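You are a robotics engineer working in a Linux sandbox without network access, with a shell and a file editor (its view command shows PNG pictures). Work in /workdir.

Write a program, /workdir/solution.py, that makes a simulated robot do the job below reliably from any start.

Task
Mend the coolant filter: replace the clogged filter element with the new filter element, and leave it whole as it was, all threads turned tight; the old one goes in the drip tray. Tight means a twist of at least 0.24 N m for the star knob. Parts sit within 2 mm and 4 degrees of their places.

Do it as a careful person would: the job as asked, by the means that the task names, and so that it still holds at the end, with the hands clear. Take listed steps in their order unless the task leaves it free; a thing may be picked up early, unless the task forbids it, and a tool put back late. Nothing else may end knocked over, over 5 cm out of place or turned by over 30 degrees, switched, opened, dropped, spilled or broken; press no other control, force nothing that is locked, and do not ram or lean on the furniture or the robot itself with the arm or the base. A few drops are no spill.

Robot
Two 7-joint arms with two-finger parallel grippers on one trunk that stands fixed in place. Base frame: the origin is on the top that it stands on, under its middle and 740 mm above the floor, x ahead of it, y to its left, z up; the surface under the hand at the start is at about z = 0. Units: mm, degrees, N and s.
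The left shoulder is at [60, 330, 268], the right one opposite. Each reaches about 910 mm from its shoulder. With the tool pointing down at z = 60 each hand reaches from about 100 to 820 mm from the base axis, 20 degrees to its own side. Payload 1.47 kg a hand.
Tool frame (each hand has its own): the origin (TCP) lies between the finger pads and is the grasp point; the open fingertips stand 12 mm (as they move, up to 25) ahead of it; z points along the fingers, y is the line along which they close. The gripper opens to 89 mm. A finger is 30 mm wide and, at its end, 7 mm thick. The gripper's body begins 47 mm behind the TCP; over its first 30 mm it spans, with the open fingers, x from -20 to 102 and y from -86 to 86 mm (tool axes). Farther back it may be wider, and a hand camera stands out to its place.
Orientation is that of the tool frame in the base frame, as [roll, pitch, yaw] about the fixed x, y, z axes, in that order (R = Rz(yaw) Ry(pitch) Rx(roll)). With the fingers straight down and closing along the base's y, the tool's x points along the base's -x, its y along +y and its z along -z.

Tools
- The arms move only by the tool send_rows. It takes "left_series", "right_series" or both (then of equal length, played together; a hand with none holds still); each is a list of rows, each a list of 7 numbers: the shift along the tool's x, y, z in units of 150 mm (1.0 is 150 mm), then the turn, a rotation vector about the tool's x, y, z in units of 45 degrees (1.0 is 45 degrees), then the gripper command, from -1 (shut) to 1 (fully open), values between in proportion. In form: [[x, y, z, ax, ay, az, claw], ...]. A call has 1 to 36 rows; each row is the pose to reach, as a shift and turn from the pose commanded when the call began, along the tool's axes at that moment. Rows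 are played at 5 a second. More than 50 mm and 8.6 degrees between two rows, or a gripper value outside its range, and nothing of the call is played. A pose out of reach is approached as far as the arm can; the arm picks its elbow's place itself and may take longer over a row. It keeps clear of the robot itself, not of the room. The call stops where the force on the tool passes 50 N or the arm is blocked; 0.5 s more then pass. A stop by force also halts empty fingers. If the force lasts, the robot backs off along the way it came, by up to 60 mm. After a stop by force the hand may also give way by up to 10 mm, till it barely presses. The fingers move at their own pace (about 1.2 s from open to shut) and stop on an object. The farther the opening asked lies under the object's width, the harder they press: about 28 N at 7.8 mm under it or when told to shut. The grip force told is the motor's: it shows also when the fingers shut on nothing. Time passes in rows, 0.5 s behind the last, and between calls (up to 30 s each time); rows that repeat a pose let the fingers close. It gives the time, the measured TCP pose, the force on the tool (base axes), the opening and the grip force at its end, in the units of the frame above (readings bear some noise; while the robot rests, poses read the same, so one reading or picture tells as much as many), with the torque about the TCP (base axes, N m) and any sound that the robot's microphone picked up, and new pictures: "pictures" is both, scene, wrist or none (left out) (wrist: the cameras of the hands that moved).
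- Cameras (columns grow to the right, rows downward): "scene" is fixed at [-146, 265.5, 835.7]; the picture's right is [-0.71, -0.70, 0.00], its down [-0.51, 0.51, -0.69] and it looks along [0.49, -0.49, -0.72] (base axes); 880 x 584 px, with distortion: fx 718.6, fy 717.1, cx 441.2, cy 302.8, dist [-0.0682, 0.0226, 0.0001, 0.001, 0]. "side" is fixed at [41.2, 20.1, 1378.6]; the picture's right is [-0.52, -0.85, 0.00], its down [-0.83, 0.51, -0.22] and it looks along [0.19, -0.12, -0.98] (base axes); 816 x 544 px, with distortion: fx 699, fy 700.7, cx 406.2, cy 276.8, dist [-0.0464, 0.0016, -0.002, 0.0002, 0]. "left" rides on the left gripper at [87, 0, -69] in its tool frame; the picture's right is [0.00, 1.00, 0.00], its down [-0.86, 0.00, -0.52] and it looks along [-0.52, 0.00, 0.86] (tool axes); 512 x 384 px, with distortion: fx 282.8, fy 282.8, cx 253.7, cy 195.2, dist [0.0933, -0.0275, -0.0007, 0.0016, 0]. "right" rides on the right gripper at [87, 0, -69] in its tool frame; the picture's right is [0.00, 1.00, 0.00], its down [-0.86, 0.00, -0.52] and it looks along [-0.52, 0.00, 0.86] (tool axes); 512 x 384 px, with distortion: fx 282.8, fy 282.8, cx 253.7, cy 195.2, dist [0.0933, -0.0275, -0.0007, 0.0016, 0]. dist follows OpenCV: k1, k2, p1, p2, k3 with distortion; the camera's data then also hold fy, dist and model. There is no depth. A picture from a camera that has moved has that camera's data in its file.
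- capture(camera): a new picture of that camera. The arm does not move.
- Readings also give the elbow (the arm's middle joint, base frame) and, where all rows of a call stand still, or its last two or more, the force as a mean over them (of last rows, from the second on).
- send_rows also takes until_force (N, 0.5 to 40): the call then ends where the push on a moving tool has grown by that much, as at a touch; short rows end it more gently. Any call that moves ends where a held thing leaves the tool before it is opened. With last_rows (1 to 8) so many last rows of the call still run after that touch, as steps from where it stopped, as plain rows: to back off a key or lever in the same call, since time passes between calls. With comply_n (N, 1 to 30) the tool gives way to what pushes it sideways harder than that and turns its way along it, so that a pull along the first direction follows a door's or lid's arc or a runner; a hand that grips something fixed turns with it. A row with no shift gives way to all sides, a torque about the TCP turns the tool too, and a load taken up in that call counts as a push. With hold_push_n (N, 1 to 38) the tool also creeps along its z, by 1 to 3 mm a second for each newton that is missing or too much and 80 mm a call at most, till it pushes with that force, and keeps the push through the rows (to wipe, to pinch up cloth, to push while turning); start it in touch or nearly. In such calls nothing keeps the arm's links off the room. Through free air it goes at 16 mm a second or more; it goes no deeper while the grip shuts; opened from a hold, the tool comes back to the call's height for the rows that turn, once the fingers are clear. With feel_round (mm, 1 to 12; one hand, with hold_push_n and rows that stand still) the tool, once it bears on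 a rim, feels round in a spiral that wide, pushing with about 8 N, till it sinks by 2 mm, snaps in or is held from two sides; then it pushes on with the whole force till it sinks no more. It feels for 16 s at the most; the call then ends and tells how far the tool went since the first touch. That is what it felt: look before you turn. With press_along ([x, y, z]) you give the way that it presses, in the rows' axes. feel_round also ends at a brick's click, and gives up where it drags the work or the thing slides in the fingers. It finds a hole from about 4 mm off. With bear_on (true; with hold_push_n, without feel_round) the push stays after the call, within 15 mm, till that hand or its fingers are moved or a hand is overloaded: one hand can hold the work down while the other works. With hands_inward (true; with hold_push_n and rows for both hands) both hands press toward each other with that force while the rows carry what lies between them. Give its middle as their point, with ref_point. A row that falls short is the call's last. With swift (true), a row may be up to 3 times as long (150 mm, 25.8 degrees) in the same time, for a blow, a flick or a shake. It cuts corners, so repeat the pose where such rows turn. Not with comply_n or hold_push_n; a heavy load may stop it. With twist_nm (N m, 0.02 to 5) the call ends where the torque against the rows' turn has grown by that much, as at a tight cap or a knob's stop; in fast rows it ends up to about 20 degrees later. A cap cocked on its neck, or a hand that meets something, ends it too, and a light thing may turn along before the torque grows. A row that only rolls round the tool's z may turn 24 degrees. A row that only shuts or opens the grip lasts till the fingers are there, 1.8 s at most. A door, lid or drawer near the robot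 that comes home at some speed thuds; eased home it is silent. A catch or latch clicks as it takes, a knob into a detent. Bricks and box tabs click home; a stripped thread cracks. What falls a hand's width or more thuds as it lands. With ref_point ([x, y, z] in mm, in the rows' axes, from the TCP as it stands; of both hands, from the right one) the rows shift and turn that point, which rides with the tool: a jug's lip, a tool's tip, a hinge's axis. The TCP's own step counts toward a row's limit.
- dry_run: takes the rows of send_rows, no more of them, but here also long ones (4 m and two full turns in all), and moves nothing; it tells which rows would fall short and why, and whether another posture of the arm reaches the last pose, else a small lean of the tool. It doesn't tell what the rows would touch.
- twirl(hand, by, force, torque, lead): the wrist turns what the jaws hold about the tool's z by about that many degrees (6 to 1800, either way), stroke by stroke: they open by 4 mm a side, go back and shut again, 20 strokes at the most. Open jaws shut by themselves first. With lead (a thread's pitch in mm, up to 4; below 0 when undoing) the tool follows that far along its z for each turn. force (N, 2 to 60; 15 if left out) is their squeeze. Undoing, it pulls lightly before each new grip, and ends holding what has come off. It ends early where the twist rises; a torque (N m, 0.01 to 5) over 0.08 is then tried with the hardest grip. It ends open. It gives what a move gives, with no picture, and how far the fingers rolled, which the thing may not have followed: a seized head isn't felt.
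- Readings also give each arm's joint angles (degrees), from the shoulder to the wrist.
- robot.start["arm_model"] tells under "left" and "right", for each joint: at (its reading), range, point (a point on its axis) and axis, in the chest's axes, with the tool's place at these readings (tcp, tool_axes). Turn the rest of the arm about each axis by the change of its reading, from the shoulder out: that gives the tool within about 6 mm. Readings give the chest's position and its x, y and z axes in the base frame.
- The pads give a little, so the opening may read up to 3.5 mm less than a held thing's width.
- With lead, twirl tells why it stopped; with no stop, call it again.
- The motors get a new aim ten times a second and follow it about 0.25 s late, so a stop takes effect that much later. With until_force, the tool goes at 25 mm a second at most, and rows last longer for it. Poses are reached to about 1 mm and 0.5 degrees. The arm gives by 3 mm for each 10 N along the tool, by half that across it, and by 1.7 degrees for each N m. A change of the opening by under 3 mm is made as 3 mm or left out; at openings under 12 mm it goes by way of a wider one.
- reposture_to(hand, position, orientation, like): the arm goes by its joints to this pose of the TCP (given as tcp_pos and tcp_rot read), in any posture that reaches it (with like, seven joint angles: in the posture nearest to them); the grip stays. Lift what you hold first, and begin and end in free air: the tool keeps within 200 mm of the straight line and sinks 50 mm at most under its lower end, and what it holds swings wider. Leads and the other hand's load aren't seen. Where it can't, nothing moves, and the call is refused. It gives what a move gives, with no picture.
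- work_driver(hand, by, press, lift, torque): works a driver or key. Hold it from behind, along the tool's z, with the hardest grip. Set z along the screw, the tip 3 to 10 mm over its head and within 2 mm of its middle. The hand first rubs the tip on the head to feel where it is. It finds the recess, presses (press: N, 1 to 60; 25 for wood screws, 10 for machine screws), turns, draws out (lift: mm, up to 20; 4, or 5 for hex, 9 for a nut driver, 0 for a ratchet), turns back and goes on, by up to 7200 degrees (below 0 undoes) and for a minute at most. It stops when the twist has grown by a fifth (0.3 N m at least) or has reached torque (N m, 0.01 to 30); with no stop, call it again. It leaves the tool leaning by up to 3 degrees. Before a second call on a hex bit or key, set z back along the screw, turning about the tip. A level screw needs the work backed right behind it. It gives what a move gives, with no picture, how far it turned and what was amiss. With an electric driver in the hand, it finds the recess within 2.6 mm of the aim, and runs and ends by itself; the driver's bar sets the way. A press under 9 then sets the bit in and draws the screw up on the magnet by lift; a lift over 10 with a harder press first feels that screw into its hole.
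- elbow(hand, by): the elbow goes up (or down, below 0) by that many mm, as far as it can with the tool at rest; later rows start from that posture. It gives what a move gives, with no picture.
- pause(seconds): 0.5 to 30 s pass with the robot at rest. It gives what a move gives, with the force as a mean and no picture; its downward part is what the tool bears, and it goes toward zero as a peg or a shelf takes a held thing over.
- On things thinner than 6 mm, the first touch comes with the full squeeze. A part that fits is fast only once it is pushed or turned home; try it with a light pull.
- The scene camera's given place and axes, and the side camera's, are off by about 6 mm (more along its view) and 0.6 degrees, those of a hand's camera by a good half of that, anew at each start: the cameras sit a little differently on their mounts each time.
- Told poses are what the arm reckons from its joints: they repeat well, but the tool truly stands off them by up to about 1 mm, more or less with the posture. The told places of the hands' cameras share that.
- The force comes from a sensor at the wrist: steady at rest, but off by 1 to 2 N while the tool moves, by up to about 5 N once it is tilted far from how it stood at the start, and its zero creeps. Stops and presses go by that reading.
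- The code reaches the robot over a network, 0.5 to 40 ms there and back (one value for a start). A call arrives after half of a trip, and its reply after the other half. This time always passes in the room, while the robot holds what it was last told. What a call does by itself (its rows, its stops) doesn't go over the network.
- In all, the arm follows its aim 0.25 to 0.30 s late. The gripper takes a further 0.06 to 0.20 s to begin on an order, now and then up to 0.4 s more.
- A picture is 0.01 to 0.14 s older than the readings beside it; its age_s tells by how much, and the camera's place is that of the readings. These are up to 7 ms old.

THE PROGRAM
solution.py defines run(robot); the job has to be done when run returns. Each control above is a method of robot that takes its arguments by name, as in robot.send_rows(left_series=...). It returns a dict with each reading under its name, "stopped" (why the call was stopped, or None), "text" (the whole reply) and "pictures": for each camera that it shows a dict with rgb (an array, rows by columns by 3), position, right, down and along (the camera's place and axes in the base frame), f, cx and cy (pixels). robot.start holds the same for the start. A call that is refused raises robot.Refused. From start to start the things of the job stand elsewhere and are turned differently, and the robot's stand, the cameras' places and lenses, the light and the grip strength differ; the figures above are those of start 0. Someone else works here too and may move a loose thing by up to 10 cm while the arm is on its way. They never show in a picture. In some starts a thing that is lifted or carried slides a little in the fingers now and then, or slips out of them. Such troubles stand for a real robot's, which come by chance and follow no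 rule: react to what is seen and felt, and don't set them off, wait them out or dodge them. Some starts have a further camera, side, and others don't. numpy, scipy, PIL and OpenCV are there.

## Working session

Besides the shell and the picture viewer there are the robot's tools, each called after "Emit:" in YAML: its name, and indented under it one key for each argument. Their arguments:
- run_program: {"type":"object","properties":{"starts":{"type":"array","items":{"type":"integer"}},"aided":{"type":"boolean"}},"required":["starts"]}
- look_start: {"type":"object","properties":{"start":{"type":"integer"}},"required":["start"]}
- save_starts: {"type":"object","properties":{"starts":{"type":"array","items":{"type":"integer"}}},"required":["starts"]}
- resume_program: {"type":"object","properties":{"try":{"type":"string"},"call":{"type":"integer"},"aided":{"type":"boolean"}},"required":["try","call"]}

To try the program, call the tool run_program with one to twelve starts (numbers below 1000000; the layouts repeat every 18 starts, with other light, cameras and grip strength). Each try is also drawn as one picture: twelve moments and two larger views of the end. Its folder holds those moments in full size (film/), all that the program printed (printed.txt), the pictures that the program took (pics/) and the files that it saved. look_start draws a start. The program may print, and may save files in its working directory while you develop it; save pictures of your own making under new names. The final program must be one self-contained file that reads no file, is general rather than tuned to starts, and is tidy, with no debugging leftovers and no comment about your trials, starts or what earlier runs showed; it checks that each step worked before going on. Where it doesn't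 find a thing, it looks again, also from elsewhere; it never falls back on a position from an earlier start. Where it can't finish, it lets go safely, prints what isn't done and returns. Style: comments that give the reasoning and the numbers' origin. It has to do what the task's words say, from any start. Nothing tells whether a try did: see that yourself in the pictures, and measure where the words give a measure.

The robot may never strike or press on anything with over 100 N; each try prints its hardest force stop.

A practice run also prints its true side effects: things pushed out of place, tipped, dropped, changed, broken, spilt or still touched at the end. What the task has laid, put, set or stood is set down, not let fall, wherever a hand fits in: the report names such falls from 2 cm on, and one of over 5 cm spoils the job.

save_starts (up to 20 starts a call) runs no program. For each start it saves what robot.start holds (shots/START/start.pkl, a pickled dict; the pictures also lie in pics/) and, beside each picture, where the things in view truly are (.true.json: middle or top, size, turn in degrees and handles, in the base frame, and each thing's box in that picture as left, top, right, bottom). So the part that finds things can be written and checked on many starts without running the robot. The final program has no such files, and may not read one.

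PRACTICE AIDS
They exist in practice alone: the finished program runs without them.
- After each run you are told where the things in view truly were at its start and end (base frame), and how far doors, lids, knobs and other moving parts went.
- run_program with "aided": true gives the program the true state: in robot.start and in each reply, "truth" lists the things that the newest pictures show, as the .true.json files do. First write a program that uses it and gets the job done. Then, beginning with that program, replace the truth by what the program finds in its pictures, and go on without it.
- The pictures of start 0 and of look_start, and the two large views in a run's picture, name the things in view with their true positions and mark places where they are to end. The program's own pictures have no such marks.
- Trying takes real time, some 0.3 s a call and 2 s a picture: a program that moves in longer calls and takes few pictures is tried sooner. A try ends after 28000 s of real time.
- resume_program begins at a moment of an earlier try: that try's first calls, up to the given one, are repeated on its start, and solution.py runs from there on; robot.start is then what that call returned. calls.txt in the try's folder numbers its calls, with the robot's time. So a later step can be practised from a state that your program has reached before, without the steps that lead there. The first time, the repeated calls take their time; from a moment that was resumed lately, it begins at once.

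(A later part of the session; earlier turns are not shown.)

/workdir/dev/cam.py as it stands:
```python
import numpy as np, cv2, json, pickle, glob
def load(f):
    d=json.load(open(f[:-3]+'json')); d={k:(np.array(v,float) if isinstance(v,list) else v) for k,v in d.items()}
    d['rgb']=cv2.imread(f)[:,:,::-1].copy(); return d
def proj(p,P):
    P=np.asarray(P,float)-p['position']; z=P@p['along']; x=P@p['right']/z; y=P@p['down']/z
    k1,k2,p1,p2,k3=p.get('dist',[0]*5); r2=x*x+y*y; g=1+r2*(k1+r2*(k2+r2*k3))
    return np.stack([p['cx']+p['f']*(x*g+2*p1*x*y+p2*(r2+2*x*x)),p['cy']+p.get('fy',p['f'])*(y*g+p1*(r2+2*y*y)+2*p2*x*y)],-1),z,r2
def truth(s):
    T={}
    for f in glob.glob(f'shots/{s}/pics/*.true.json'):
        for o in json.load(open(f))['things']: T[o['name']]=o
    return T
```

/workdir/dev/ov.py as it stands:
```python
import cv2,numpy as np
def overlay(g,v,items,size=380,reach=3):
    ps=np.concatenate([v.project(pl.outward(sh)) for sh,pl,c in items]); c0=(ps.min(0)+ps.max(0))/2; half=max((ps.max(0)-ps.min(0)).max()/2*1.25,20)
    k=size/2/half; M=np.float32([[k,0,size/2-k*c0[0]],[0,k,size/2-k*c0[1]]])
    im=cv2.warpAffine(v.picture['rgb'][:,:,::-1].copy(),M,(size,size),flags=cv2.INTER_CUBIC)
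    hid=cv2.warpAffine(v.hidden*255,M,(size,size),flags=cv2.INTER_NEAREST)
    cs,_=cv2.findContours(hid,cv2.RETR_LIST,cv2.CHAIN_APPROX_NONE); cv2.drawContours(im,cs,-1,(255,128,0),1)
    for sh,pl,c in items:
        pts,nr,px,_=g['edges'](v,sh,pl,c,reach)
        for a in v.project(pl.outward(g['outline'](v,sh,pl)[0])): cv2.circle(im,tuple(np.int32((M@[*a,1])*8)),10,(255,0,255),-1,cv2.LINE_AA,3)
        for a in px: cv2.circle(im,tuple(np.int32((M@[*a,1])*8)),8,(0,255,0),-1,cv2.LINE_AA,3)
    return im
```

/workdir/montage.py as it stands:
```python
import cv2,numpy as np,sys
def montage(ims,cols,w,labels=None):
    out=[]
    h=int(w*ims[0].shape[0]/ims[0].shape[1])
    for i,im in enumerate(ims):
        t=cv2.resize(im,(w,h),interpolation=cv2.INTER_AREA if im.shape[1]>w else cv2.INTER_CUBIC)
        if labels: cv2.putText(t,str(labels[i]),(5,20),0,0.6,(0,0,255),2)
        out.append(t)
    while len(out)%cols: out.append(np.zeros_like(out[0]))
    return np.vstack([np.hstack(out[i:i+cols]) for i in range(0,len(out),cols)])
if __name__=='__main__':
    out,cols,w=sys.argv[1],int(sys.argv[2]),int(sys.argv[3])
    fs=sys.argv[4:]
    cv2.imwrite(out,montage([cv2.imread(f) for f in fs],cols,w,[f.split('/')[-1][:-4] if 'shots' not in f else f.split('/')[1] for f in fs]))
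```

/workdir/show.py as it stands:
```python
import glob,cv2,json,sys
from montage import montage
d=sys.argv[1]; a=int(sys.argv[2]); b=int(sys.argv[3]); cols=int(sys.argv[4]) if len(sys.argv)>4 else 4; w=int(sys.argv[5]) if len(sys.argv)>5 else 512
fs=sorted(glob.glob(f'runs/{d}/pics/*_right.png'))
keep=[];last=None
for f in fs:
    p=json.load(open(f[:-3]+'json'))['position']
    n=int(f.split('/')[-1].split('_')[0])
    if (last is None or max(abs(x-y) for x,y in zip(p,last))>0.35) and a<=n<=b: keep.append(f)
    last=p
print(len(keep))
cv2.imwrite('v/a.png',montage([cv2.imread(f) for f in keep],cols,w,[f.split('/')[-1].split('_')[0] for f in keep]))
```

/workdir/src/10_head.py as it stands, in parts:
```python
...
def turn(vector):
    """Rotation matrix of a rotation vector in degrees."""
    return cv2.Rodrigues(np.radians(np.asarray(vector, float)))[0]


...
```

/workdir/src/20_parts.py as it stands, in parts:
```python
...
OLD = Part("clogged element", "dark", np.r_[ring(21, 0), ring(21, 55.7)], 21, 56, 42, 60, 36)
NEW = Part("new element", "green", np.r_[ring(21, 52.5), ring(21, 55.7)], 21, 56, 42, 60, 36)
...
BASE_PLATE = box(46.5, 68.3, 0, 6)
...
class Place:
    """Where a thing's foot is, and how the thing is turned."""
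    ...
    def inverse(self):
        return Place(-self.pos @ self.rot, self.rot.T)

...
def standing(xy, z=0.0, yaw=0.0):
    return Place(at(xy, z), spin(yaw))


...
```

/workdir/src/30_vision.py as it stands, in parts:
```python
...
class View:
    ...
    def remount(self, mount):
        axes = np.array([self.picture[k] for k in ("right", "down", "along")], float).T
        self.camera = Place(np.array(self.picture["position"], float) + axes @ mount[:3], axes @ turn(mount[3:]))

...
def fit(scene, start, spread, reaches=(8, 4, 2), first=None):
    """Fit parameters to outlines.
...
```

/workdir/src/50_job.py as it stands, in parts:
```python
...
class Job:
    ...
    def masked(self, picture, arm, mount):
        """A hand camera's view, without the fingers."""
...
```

View /workdir/runs/012_start0/film.png

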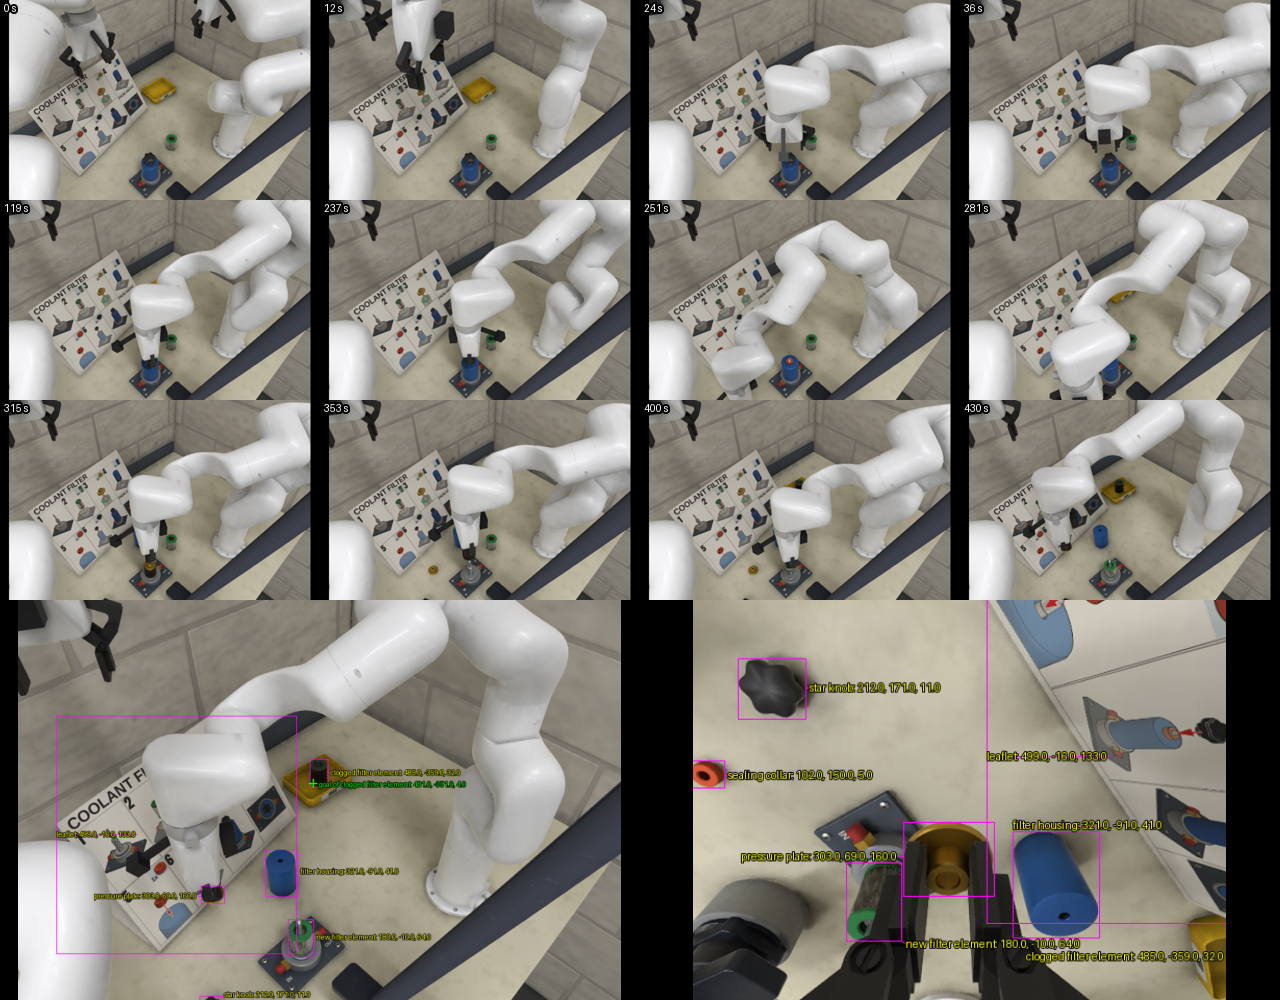

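```bash
cd /workdir; ls -l --time-style=full-iso runs/012_start0/pics/*.png | awk '{print $7,$9}' | cut -c1-8,19- | sed 's/runs.012_start0.pics.//' | tr '\n' ';'; ls -l --time-style=full-iso runs/012_start0; python3 show.py 012_start0 0 200 7 280
```

```text
00:00:00 000_left.png;00:00:00 000_right.png;00:00:00 000_scene.png;00:00:00 000_side.png;00:00:00 006_right.png;00:00:00 010_right.png;00:00:00 014_right.png;00:00:00 017_right.png;00:00:00 021_right.png;00:00:00 025_right.png;00:00:00 028_right.png;00:00:00 034_right.png;00:00:00 045_right.png;00:00:00 051_right.png;00:00:00 061_right.png;00:00:00 065_right.png;00:00:00 070_right.png;00:00:00 080_right.png;00:00:00 084_right.png;00:00:00 089_right.png;00:00:00 099_right.png;00:00:00 103_right.png;00:00:00 107_right.png;00:00:00 117_right.png;00:00:00 121_right.png;00:00:00 126_right.png;00:00:00 135_right.png;00:00:00 137_right.png;00:00:00 141_right.png;00:00:00 145_right.png;00:00:00 157_right.png;00:00:00 159_right.png;00:00:00 164_right.png;total 1504
-rw-r--r-- 1 agent agent    3117 1970-01-01 00:00:00.000000000 +0000 calls.txt
drwxr-xr-x 2 agent agent    4096 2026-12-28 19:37:59.129556082 +0000 film
-rw-r--r-- 1 agent agent 1460995 1970-01-01 00:00:00.000000000 +0000 film.png
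drwxr-xr-x 2 agent agent    4096 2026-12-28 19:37:18.722732632 +0000 pics
-rw-r--r-- 1 agent agent    5394 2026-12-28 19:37:30.661554882 +0000 printed.txt
-rw-r--r-- 1 agent agent   53333 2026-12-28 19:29:33.302292968 +0000 solution.py
30
```

View /workdir/v/a.png

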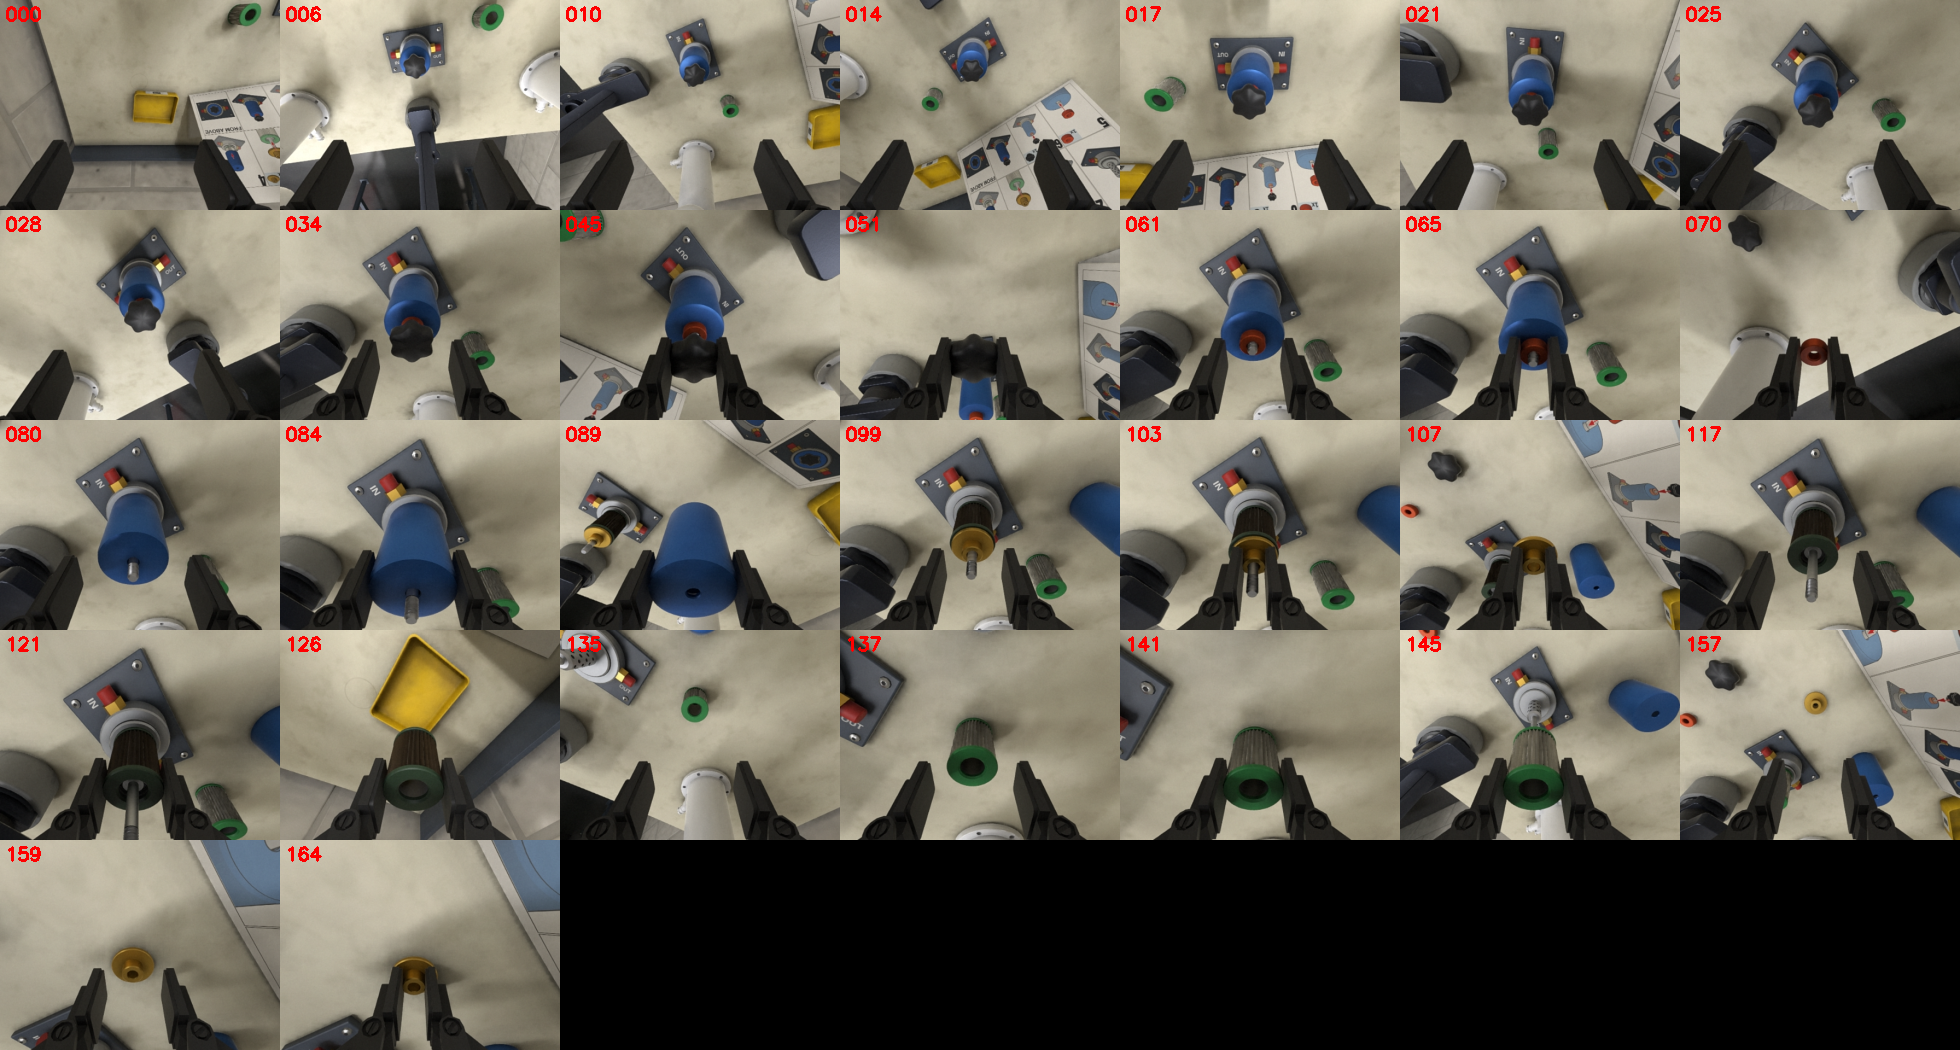

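```bash
cd /workdir; cat > dev/common.py <<'EOF'
import sys,time,pickle,glob; sys.path.insert(0,'dev'); sys.path.insert(0,'.')
exec(''.join(open(f).read() for f in sorted(glob.glob('/workdir/src/*.py'))))
from cam import load
from montage import montage
from ov import overlay
np.set_printoptions(precision=2,suppress=True,linewidth=190)
CAM=Place(np.array([87,0,-69.]),np.array([[0,1,0],[-.8572,0,-.515],[-.515,0,.8572]]).T)
def toolof(p): return Place(p['position'],np.array([p['right'],p['down'],p['along']]).T)*CAM.inverse()
class FA:
    def __init__(s,p,op): s.tool=toolof(p); s.opening=op
def vw(run,n,op,m):
    p=load(f'runs/{run}/pics/{n:03d}_right.png'); return Job.masked(None,p,FA(p,op),m)
EOF
cat > dev/t_cal.py <<'EOF'
exec(open('dev/common.py').read())
R='012_start0'; m=np.array([3.23,0,0.64,0.1,0.46,0.12])
for n in (6,17,34,61): t=toolof(load(f'runs/{R}/pics/{n:03d}_right.png')); print(t.pos,Rotation.from_matrix(t.rot).as_euler('xyz',True))
def inhand(m):
  ims=[]
  for n,part,op,z in ((51,KNOB,34.4,31),(65,COLLAR,21.7,28),(70,COLLAR,21.7,28),(84,HOUSING,57.7,78.5),(89,HOUSING,57.7,78.5),(103,PLATE,17.7,31.1),(107,PLATE,17.7,31.1),(164,PLATE,17.7,31.1),(121,OLD,41.9,60.1),(126,OLD,41.9,60.1),(141,NEW,41.5,60.6),(145,NEW,41.5,60.6)):
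    v=vw(R,n,op,m); t=toolof(v.picture)
    pl=lambda x: t*Place(np.array([x[0],x[1],z+x[2]]),turn([180,0,0])@turn([0,x[3],0]))
    x,q=fit(lambda x:[(v,part.shape,pl(x),part.colour)],np.zeros(4),np.array([3,3,.01,.01]))
    x2,q2=fit(lambda x:[(v,part.shape,pl(x),part.colour)],np.zeros(4),np.array([3,3,3,.01]))
    x3,q3=fit(lambda x:[(v,part.shape,pl(x),part.colour)],np.zeros(4),np.array([3,3,3,5]))
    print(n,part.name[:10].ljust(10),x[:2],round(q,2),x2[:3],round(q2,2),x3,round(q3,2), pl(x).pos)
    ims.append(overlay(globals(),v,[(part.shape,pl(x),part.colour)],size=320))
  cv2.imwrite('v/a.png',montage(ims,6,320))
inhand(m)
views=[vw(R,n,89,m) for n in (6,10,14,17,21,25,28)]; tools=[toolof(v.picture) for v in views]
def scene(x):
    out=[]
    for v,t in zip(views,tools):
        v.remount(x[3:9]); T=Place(t.pos,turn([x[9],x[10],0]))*Place(-t.pos,np.eye(3)); v.camera=T*v.camera
        out+=[(v,HOUSING.shape,standing(x[:2],30+x[11]),'blue'),(v,BASE_PLATE,standing(x[:2],x[11],x[2]),'slate'),(v,KNOB.shape,standing(x[:2],121+x[11],x[2]),'dark')]
    return out
for tl,dz in ((.001,.001),(.4,.001),(.4,1)):
    x,q=fit(scene,[181,-10,0]+[0]*9,np.array([20,20,10,3,3,3,.35,.35,.35,tl,tl,dz]),first=np.r_[181,-10,0,m,0,0,0]); print(x,q)
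EOF
python3 dev/t_cal.py
```

```text
[171.59  -8.69 330.58] [179.76   0.12  -9.04]
[186.06  -3.27 215.5 ] [-179.76    0.06  179.16]
[182.66  -9.96 173.47] [179.57   0.38  59.95]
[182.33  -9.82 152.68] [179.95  -0.01  60.06]
51 star knob  [0.16 0.86] 0.65 [-1.43  0.2   1.49] 0.88 [-0.65  0.23  0.93 -0.86] 0.88 [212.63 171.77 153.27]
65 sealing co [-1.09  0.16] 0.59 [-2.4   0.17  1.65] 0.62 [-1.55  0.2   0.89 -1.91] 0.64 [180.68 -11.14 112.55]
70 sealing co [-1.37  0.28] 0.51 [-3.14  0.18  2.21] 0.83 [-2.17  0.23  1.28 -1.89] 0.84 [100.34 150.61 153.24]
84 filter hou [-0.72  0.22] 0.89 [-0.7   0.24 -0.02] 0.89 [-0.76  0.29 -0.21  0.65] 0.9 [181.   -10.39  30.64]
89 filter hou [-0.82  0.15] 0.97 [-0.79  0.14 -0.03] 0.97 [-0.88  0.17 -0.18  0.59] 0.98 [321.21 -90.29 153.45]
103 pressure p [-0.24  0.31] 0.52 [-1.1   0.23  1.27] 0.58 [-1.06  0.23  1.37 -0.53] 0.59 [180.73 -11.44  92.56]
107 pressure p [-0.25  0.15] 0.61 [-1.41  0.17  1.64] 0.9 [-0.53  0.14  0.97 -1.96] 0.91 [301.35  69.79 153.42]
164 pressure p [-0.43  0.38] 0.52 [-1.69  0.34  1.76] 0.9 [-1.02  0.27  1.27 -1.51] 0.94 [303.23  67.66   0.42]
121 clogged el [-0.35  0.39] 0.74 [ 0.22  0.44 -0.39] 0.67 [ 0.33  0.5   0.25 -2.45] 0.69 [180.33 -10.98  36.61]
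126 clogged el [-0.41  0.44] 0.91 [-0.2   0.47 -0.16] 0.91 [-0.16  0.47  0.33 -1.75] 0.92 [ 487.18 -358.7   153.55]
141 new elemen [-0.29  0.26] 0.94 [-0.47  0.25  0.16] 0.95 [-0.8   0.24  0.32  0.17] 0.95 [ 222.2  -163.69    0.75]
145 new elemen [-0.28  0.29] 0.95 [-0.48  0.27  0.18] 0.95 [-0.58  0.27  0.23  0.05] 0.95 [182.66 -10.7  153.32]
[180.99  -9.78  -0.12   3.31  -0.09  -0.18   0.05   0.42   0.23   0.     0.     0.  ] 0.7465462274176408
[180.69  -9.6   -0.19   3.28  -0.07  -0.19   0.04   0.41   0.31   0.05   0.09   0.  ] 0.7486716259298618
[180.69  -9.6   -0.19   3.28  -0.07  -0.2    0.04   0.41   0.31   0.05   0.09   0.  ] 0.7486716259298618
```

View /workdir/v/a.png

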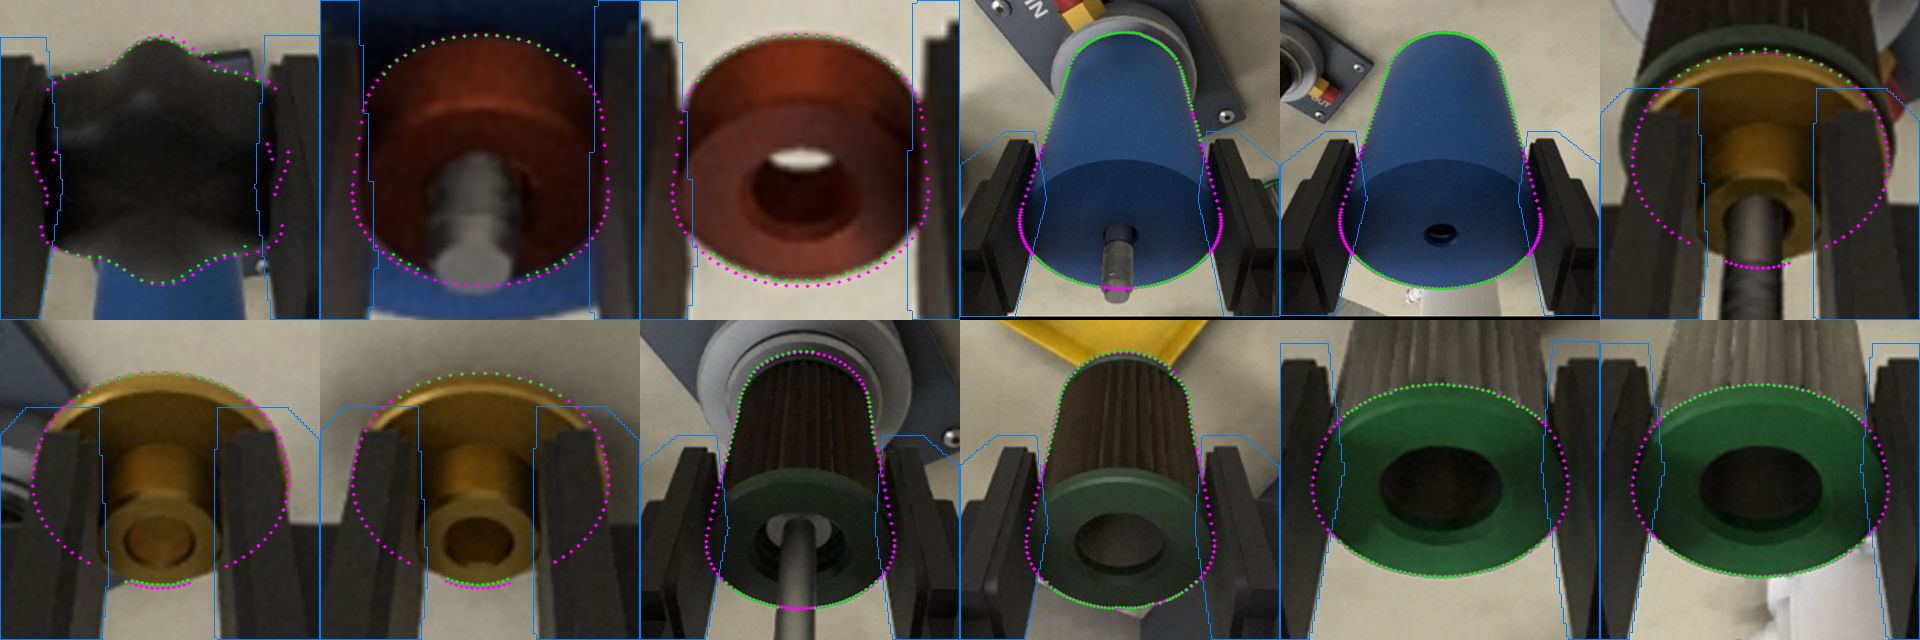

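```bash
cd /workdir; cat build.sh; wc -l src/*.py dev/*.py; cat src/10_head.py src/20_parts.py
```

```text
#!/bin/bash
# build.sh [final|extra files]
cd /workdir
if [ "$1" = final ]; then cat src/*.py > solution.py; else cat src/*.py dev/debug.py "$@" > solution.py; fi
python3 -c "import ast;ast.parse(open('solution.py').read())" && wc -l solution.py
   56 src/10_head.py
   77 src/20_parts.py
  227 src/30_vision.py
  222 src/40_arm.py
  458 src/50_job.py
   13 dev/cam.py
   12 dev/common.py
   57 dev/debug.py
   65 dev/lib0.py
   12 dev/ov.py
   24 dev/t_cal.py
   12 dev/t_coarse.py
   46 dev/t_plan.py
   43 dev/t_shape.py
   18 dev/t_shape2.py
   30 dev/t_shape3.py
  343 dev/vis.py
   14 dev/x1.py
 1729 total
"""Replace the element of the coolant filter.

The filter is a stack on one tie rod: element, pressure plate, housing, sealing
collar, star knob.  The right hand takes it apart from the top, parks each part
on a free patch of the bench, stands the clogged element in the drip tray, and
builds the stack up again round the new one.  Units: mm, degrees, N.
"""
from dataclasses import dataclass

import cv2
import numpy as np
from scipy.optimize import least_squares
from scipy.spatial import ConvexHull
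from scipy.spatial.transform import Rotation


class Trouble(Exception):
    """A step did not work."""


def unit(angle):
    return np.array([np.cos(np.radians(angle)), np.sin(np.radians(angle))])


def bearing(v):
    return float(np.degrees(np.arctan2(v[1], v[0])))


def wrap(angle, period=360):
    return (angle + period / 2) % period - period / 2


def turn(vector):
    """Rotation matrix of a rotation vector in degrees."""
    return cv2.Rodrigues(np.radians(np.asarray(vector, float)))[0]


def spin(angle):
    return turn([0, 0, angle])


def at(xy, z):
    return np.array([xy[0], xy[1], z], float)


def ring(radius, z, lobes=0.0):
    """72 points on a level circle; with lobes, on the knob's six-pointed star."""
    a = np.radians(np.arange(0, 360, 5))
    r = radius - lobes * (1 - np.cos(6 * a)) / 2
    return np.c_[r * np.cos(a), r * np.sin(a), np.full(len(a), z)]


def box(half_x, half_y, bottom, top):
    return np.array([[x, y, z] for x in (-half_x, half_x) for y in (-half_y, half_y) for z in (bottom, top)], float)


# ------------------------------------------------------------------ the things

@dataclass(frozen=True, eq=False)
class Part:
    name: str
    colour: str
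    shape: np.ndarray    # the coloured piece that is looked for, its foot at the origin
    radius: float
    height: float
    width: float         # across the place where it is gripped
    grip: float          # the TCP's height over its foot when it is gripped
    seat: float          # the height of its foot in the whole filter


# The fingertips stand 21 to 25 mm ahead of the TCP, so each grip height leaves
# them a few mm over whatever lies under the gripped piece.
KNOB = Part("star knob", "dark", np.r_[ring(19.7, 10.5, 3.4), ring(19.7, 21.8, 3.4)], 20, 22, 35, 31, 121)
COLLAR = Part("sealing collar", "red", np.r_[ring(11.1, 0.3), ring(11.1, 8.6)], 11, 9, 22, 27, 112)
HOUSING = Part("filter housing", "blue", np.r_[ring(28.8, 0), ring(28.8, 81.3)], 29, 82, 58, 78, 30)
PLATE = Part("pressure plate", "yellow", np.r_[ring(19.1, 0), ring(19.1, 3), ring(9, 13.7)], 19, 14, 18, 31, 92)
OLD = Part("clogged element", "dark", np.r_[ring(21, 0), ring(21, 55.7)], 21, 56, 42, 60, 36)
NEW = Part("new element", "green", np.r_[ring(21, 52.5), ring(21, 55.7)], 21, 56, 42, 60, 36)

ROD_TOP = 128
PITCH = 1.25
BASE_PLATE = box(46.5, 68.3, 0, 6)
TRAY = box(55, 70, 0, 30)
TRAY_FLOOR = 4

# The leaflet is a board of 420 x 300 mm that leans back at 60 degrees on a
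# stand 190 mm deep.  Its coloured drawings serve as landmarks: colour, mm to
# the left of the board's middle, mm up the board.
DRAWINGS = (("blue", -151, 215), ("blue", -186, 258), ("blue", -51, 76), ("blue", -152, 78),
            ("red", 150, 74), ("red", 116, 124), ("yellow", -50, 202), ("yellow", -85, 257),
            ("green", 51, 226), ("green", 16, 264))


@dataclass
class Place:
    """Where a thing's foot is, and how the thing is turned."""
    pos: np.ndarray
    rot: np.ndarray

    @property
    def xy(self):
        return self.pos[:2]

    @property
    def yaw(self):
        return bearing(self.rot[:, 0])

    def outward(self, points):
        return points @ self.rot.T + self.pos

    def inward(self, points):
        return (points - self.pos) @ self.rot

    def inverse(self):
        return Place(-self.pos @ self.rot, self.rot.T)

    def raised(self, height):
        return Place(self.pos + [0, 0, height], self.rot)

    def __mul__(self, other):
        return Place(self.outward(other.pos), self.rot @ other.rot)


def standing(xy, z=0.0, yaw=0.0):
    return Place(at(xy, z), spin(yaw))


def leaflet_gap(leaflet, points):
    """Distance of points from the wedge that the leaflet and its stand fill."""
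    x, y, z = np.moveaxis(leaflet.inward(points), -1, 0)
    return np.max([np.abs(y) - 210, z * 0.5 - (x + 92) * 0.866, z - 266, x - 98], axis=0)
```

```bash
cd /workdir; cat src/30_vision.py
```

```text
# ---------------------------------------------------------------------- seeing

class View:
    """A picture with its camera's place; mount corrects that (shift in mm, turn in degrees)."""

    def __init__(self, picture, mount=np.zeros(6)):
        self.picture = picture
        self.hidden = np.zeros(picture["rgb"].shape[:2], np.uint8)
        self.lens = np.array([[picture["f"], 0, picture["cx"]],
                              [0, picture.get("fy", picture["f"]), picture["cy"]], [0, 0, 1]])
        self.dist = np.array(picture.get("dist", np.zeros(5)), float)
        self.remount(mount)
        # The brighter half of any picture is bench, wall or arm, all nearly
        # grey: scaling it to one value takes out brightness and colour cast.
        rgb = picture["rgb"].astype(np.float32)
        light = rgb.sum(2)
        self.rgb = rgb * (np.float32([180, 177, 162]) / np.median(rgb[light >= np.median(light)], axis=0))
        self.tints = {}

    def remount(self, mount):
        axes = np.array([self.picture[k] for k in ("right", "down", "along")], float).T
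        self.camera = Place(np.array(self.picture["position"], float) + axes @ mount[:3], axes @ turn(mount[3:]))

    def project(self, points):
        """Pixels of points; those behind the camera or far outside its view land off the picture."""
        x, y, z = self.camera.inward(np.atleast_2d(points)).T
        x, y = x / np.maximum(z, 1), y / np.maximum(z, 1)
        k1, k2, p1, p2, k3 = self.dist
        r2 = x * x + y * y
        near = np.minimum(r2, 1.6)
        scale = 1 + near * (k1 + near * (k2 + near * k3))
        u = x * scale + 2 * p1 * x * y + p2 * (near + 2 * x * x)
        v = y * scale + 2 * p2 * x * y + p1 * (near + 2 * y * y)
        pixels = np.c_[u, v] * np.diag(self.lens)[:2] + self.lens[:2, 2]
        return np.where((z > 1)[:, None], np.clip(pixels, -3000, 3000), -3000)

    def ground(self, pixel, z):
        """The point at height z that a pixel shows."""
        flat = cv2.undistortPoints(np.float64([[pixel]]), self.lens, self.dist).ravel()
        ray = self.camera.rot @ [flat[0], flat[1], 1]
        return self.camera.pos + ray * (z - self.camera.pos[2]) / min(ray[2], -1e-3)

    def tint(self, colour):
        """For each pixel: by how much it passes the limit for this colour.

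        Hue is judged by contrasts between channels, which shade leaves alone.
        Each limit lies midway between the part and whatever comes nearest to
        it: the blue-grey base plate, the old element's dull cap, the bench.
        """
        if colour not in self.tints:
            r, g, b = cv2.split(cv2.GaussianBlur(self.rgb, (0, 0), 0.7))

            def over(first, second):
                return (first - second) / (first + second + 14)

            dark = over(85, np.maximum(np.maximum(r, g), b))
            self.tints = {"blue": over(b, r) - 0.3, "green": over(g, np.maximum(r, b)) - 0.19,
                          "red": over(r, g) - 0.31, "yellow": np.minimum(over(g, b) - 0.28, 0.36 - over(r, g)),
                          "dark": dark, "slate": dark + over(b, r) + 0.08}
        return self.tints[colour]

    def mask(self, colour):
        return (self.tint(colour) > 0) & (self.hidden == 0)

    def cover(self, points):
        """The pixels inside the outline of a convex body."""
        image = np.zeros_like(self.hidden)
        hull = cv2.convexHull(np.int32(self.project(points) * 16))
        return cv2.fillConvexPoly(image, hull, 1, shift=4) > 0

    def hide(self, points):
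        self.hidden[self.cover(points)] = 1

    def shown(self, pixels):
        """Which pixels lie in the picture and are not hidden."""
        return sample(1 - self.hidden.astype(np.float32), pixels) > 0.99

    def match(self, points, colour):
        """How well a body's outline and the patch of its colour there overlap (0 to 1), and how much of it shows."""
        whole = cv2.contourArea(cv2.convexHull(np.float32(self.project(points))))
        inside = self.cover(points) & (self.hidden == 0)
        if whole < 20 or inside.sum() < 20:
            return 0.0, 0.0
        reach = 2 * int(1 + 0.2 * np.sqrt(whole)) + 1
        around = cv2.dilate(np.uint8(inside), np.ones((reach, reach), np.uint8)) > 0
        patch = self.mask(colour) & around
        return (patch & inside).sum() / (patch | inside).sum(), inside.sum() / whole


def sample(image, pixels):
    grid = np.float32(pixels).reshape(-1, 2)
    rows = np.zeros((-(-len(grid) // 1000) * 1000, 2), np.float32)   # remap takes 32767 a row at most
    rows[:len(grid)] = grid
    values = cv2.remap(image, rows.reshape(-1, 1000, 2), None, cv2.INTER_LINEAR)
    return values.reshape(len(rows), *image.shape[2:])[:len(grid)].reshape(*np.shape(pixels)[:-1], *image.shape[2:])


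def find_leaflet(views):
    """Let the drawings vote for the leaflet's place on a 5 mm grid; None where too few agree."""
    x, y = np.meshgrid(np.arange(-100, 1000, 5.0), np.arange(-700, 800, 5.0), indexing="ij")
    plans = []
    for colour, _, up in DRAWINGS:
        points = np.c_[x.ravel(), y.ravel(), np.full(x.size, 3 + 0.866 * up)]
        seen = [sample(np.float32(v.mask(colour)), v.project(points)).reshape(x.shape) for v in views]
        # Blurring by 8 mm allows for the cameras' errors; the cap keeps one big patch from outvoting the rest.
        plans.append(sum(np.minimum(cv2.GaussianBlur(s, (0, 0), 1.6), 0.25) for s in seen))
    best = (0, 0, None)
    for yaw in range(-90, 91, 2):
        votes = []
        for plan, (_, left, up) in zip(plans, DRAWINGS):
            dx, dy = spin(yaw)[:2, :2] @ [0.5 * up - 91, left] / 5
            votes.append(cv2.warpAffine(plan, np.float32([[1, 0, -dy], [0, 1, -dx]]), plan.shape[::-1]))
        total = np.sqrt(votes).sum(0)
        i = np.unravel_index(total.argmax(), total.shape)
        if total[i] > best[0]:
            best = (total[i], sum(v[i] > 0.08 for v in votes), standing((x[i], y[i]), 0, yaw))
    return best[2] if best[1] >= 7 else None


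def sightings(views, shape, colour, z, allowed):
    """Patches of a colour that have the outline of an upright body at height z, as (match, xy), best first."""
    found = []
    middle = (shape[:, 2].min() + shape[:, 2].max()) / 2
    for view in views:
        count, _, stats, centres = cv2.connectedComponentsWithStats(np.uint8(view.mask(colour)))
        for i in range(1, count):
            xy = view.ground(centres[i], z + middle)[:2]
            if stats[i, cv2.CC_STAT_AREA] >= 25 and np.abs(xy).max() < 1100 and allowed(view, at(xy, z + middle)):
                match, shown = view.match(shape + at(xy, z), colour)
                found.append((match * min(1, shown), xy))
    return sorted(found, key=lambda f: -f[0])


def find_tray(views, allowed):
    """Fit the tray's box to the largest yellow patches; gives (match, place)."""
    best = (0, None)
    for _, xy in sightings(views, ring(62, 15), "yellow", 0, allowed)[:2]:
        def match(x):
            fits = [v.match(standing(x[:2], 0, x[2]).outward(TRAY), "yellow") for v in views]
            return max(m * min(1, s / 0.7) for m, s in fits)

        guess = max((np.r_[xy, yaw] for yaw in range(0, 180, 30)), key=match)
        for step in (16, 16, 8, 8, 4, 2):
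            for axis in np.eye(3):
                guess = max((guess, guess + step * axis, guess - step * axis), key=match)
        best = max(best, (match(guess), standing(guess[:2], 0, guess[2])), key=lambda b: b[0])
    return best


def outline(view, shape, place):
    """Points of a body that lie on its outline in a view, with the outline's outward normals."""
    if shape is KNOB.shape:
        # The star is not convex: flanks that face the camera show their lower edge, the others their upper one.
        lower, upper = np.split(shape, 2)
        outward = np.cross(np.roll(lower, -1, 0) - np.roll(lower, 1, 0), [0, 0, 0.1])
        facing = ((place.inward(view.camera.pos) - lower) * outward).sum(1) > 0
        points = np.where(facing[:, None], lower, upper)
        here, ahead, out = (view.project(place.outward(points + d)) for d in (0, np.cross([0, 0, 1], outward), outward))
        normals = (ahead - here)[:, ::-1] * [1, -1]
        normals *= np.sign((normals * (out - here)).sum(1, keepdims=True))
        return points, normals / (np.linalg.norm(normals, axis=1, keepdims=True) + 1e-9)
    pixels = view.project(place.outward(shape))
    hull = ConvexHull(pixels, qhull_options="QJ").vertices
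    points, normals = [], []
    for i, j in zip(hull, np.roll(hull, -1)):
        along = pixels[j] - pixels[i]
        length = np.hypot(*along)
        # A long stretch is a true edge only on a box or up a cylinder's side; elsewhere it bridges a hollow.
        true_edge = len(shape) == 8 or np.hypot(*(shape[j] - shape[i])[:2]) < 2.6
        if length > 0.05 and true_edge:
            n = int(min(length, 600) / 4) + 1
            points += [shape[i] + (shape[j] - shape[i]) * (k + 0.5) / n for k in range(n)]
            normals += [np.array([along[1], -along[0]]) / length] * n
    return np.reshape(points, (-1, 3)), np.reshape(normals, (-1, 2))


def edges(view, shape, place, colour, reach):
    """Seek a body's outline within reach pixels: the points found, their normals and pixels, and how many were sought."""
    points, normals = outline(view, shape, place)
    if len(points) == 0:
        return points, normals, normals, 0
    steps = np.arange(-reach - 4, reach + 4.1, 0.5)
    lines = view.project(place.outward(points))[:, None] + steps[:, None] * normals[:, None]
    tint, rgb = np.clip(sample(view.tint(colour), lines), -0.4, 0.3), sample(view.rgb, lines)
    shown = view.shown(lines)
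    keep, pixels = [], []
    for i in range(len(points)):
        # The steepest fall of the tint, from a value near the limit or over it.
        drop = (tint[i, 5:-11] - tint[i, 11:-5]) * (tint[i, 4:-12] > -0.15)
        k = 8 + int(np.argmax(drop * (1 - 0.3 * np.abs(steps[8:-8]) / reach)))
        if drop[k - 8] < 0.09 or not shown[i, k - 6:k + 7].all():
            continue
        # The edge lies where the colour is halfway from that inside to that outside.
        inner, outer = rgb[i, k - 6:k - 3].mean(0), rgb[i, k + 4:k + 7].mean(0)
        mix = (rgb[i, k - 4:k + 5] - outer) @ (inner - outer) / max(((inner - outer) ** 2).sum(), 1)
        keep.append(i)
        pixels.append(lines[i, k] + normals[i] * 0.5 * (np.clip(mix, -0.1, 1.1).sum() - 4.5))
    return points[keep], normals[keep], np.reshape(pixels, (-1, 2)), shown[:, len(steps) // 2].sum()


def fit(scene, start, spread, reaches=(8, 4, 2), first=None):
    """Fit parameters to outlines.

    scene(x) lists (view, shape, place, colour) for the parameters x; spread
    says how far each is expected to lie from start.  Gives x and the share of
    the visible outline that ends within a pixel of an edge.
    """
    start = np.array(start, float)
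    x = start if first is None else first
    for reach in reaches:
        found = [edges(*item, reach) for item in scene(x)]
        if sum(len(f[0]) for f in found) < 10:
            return x, 0.0

        def misses(y):
            return np.concatenate([((view.project(place.outward(points)) - pixels) * normals).sum(1)
                                   for (view, _, place, _), (points, normals, pixels, _) in zip(scene(y), found)])

        def costs(y):
            # Cauchy's loss, so that edges of other things count for little.
            miss = misses(y) / (0.2 * reach)
            return np.r_[np.sign(miss) * np.sqrt(np.log1p(miss ** 2)), 2 * (y - start) / spread]

        x = least_squares(costs, x, max_nfev=12).x
    return x, (np.abs(misses(x)) < 1).sum() / max(sum(f[3] for f in found), 20)
```

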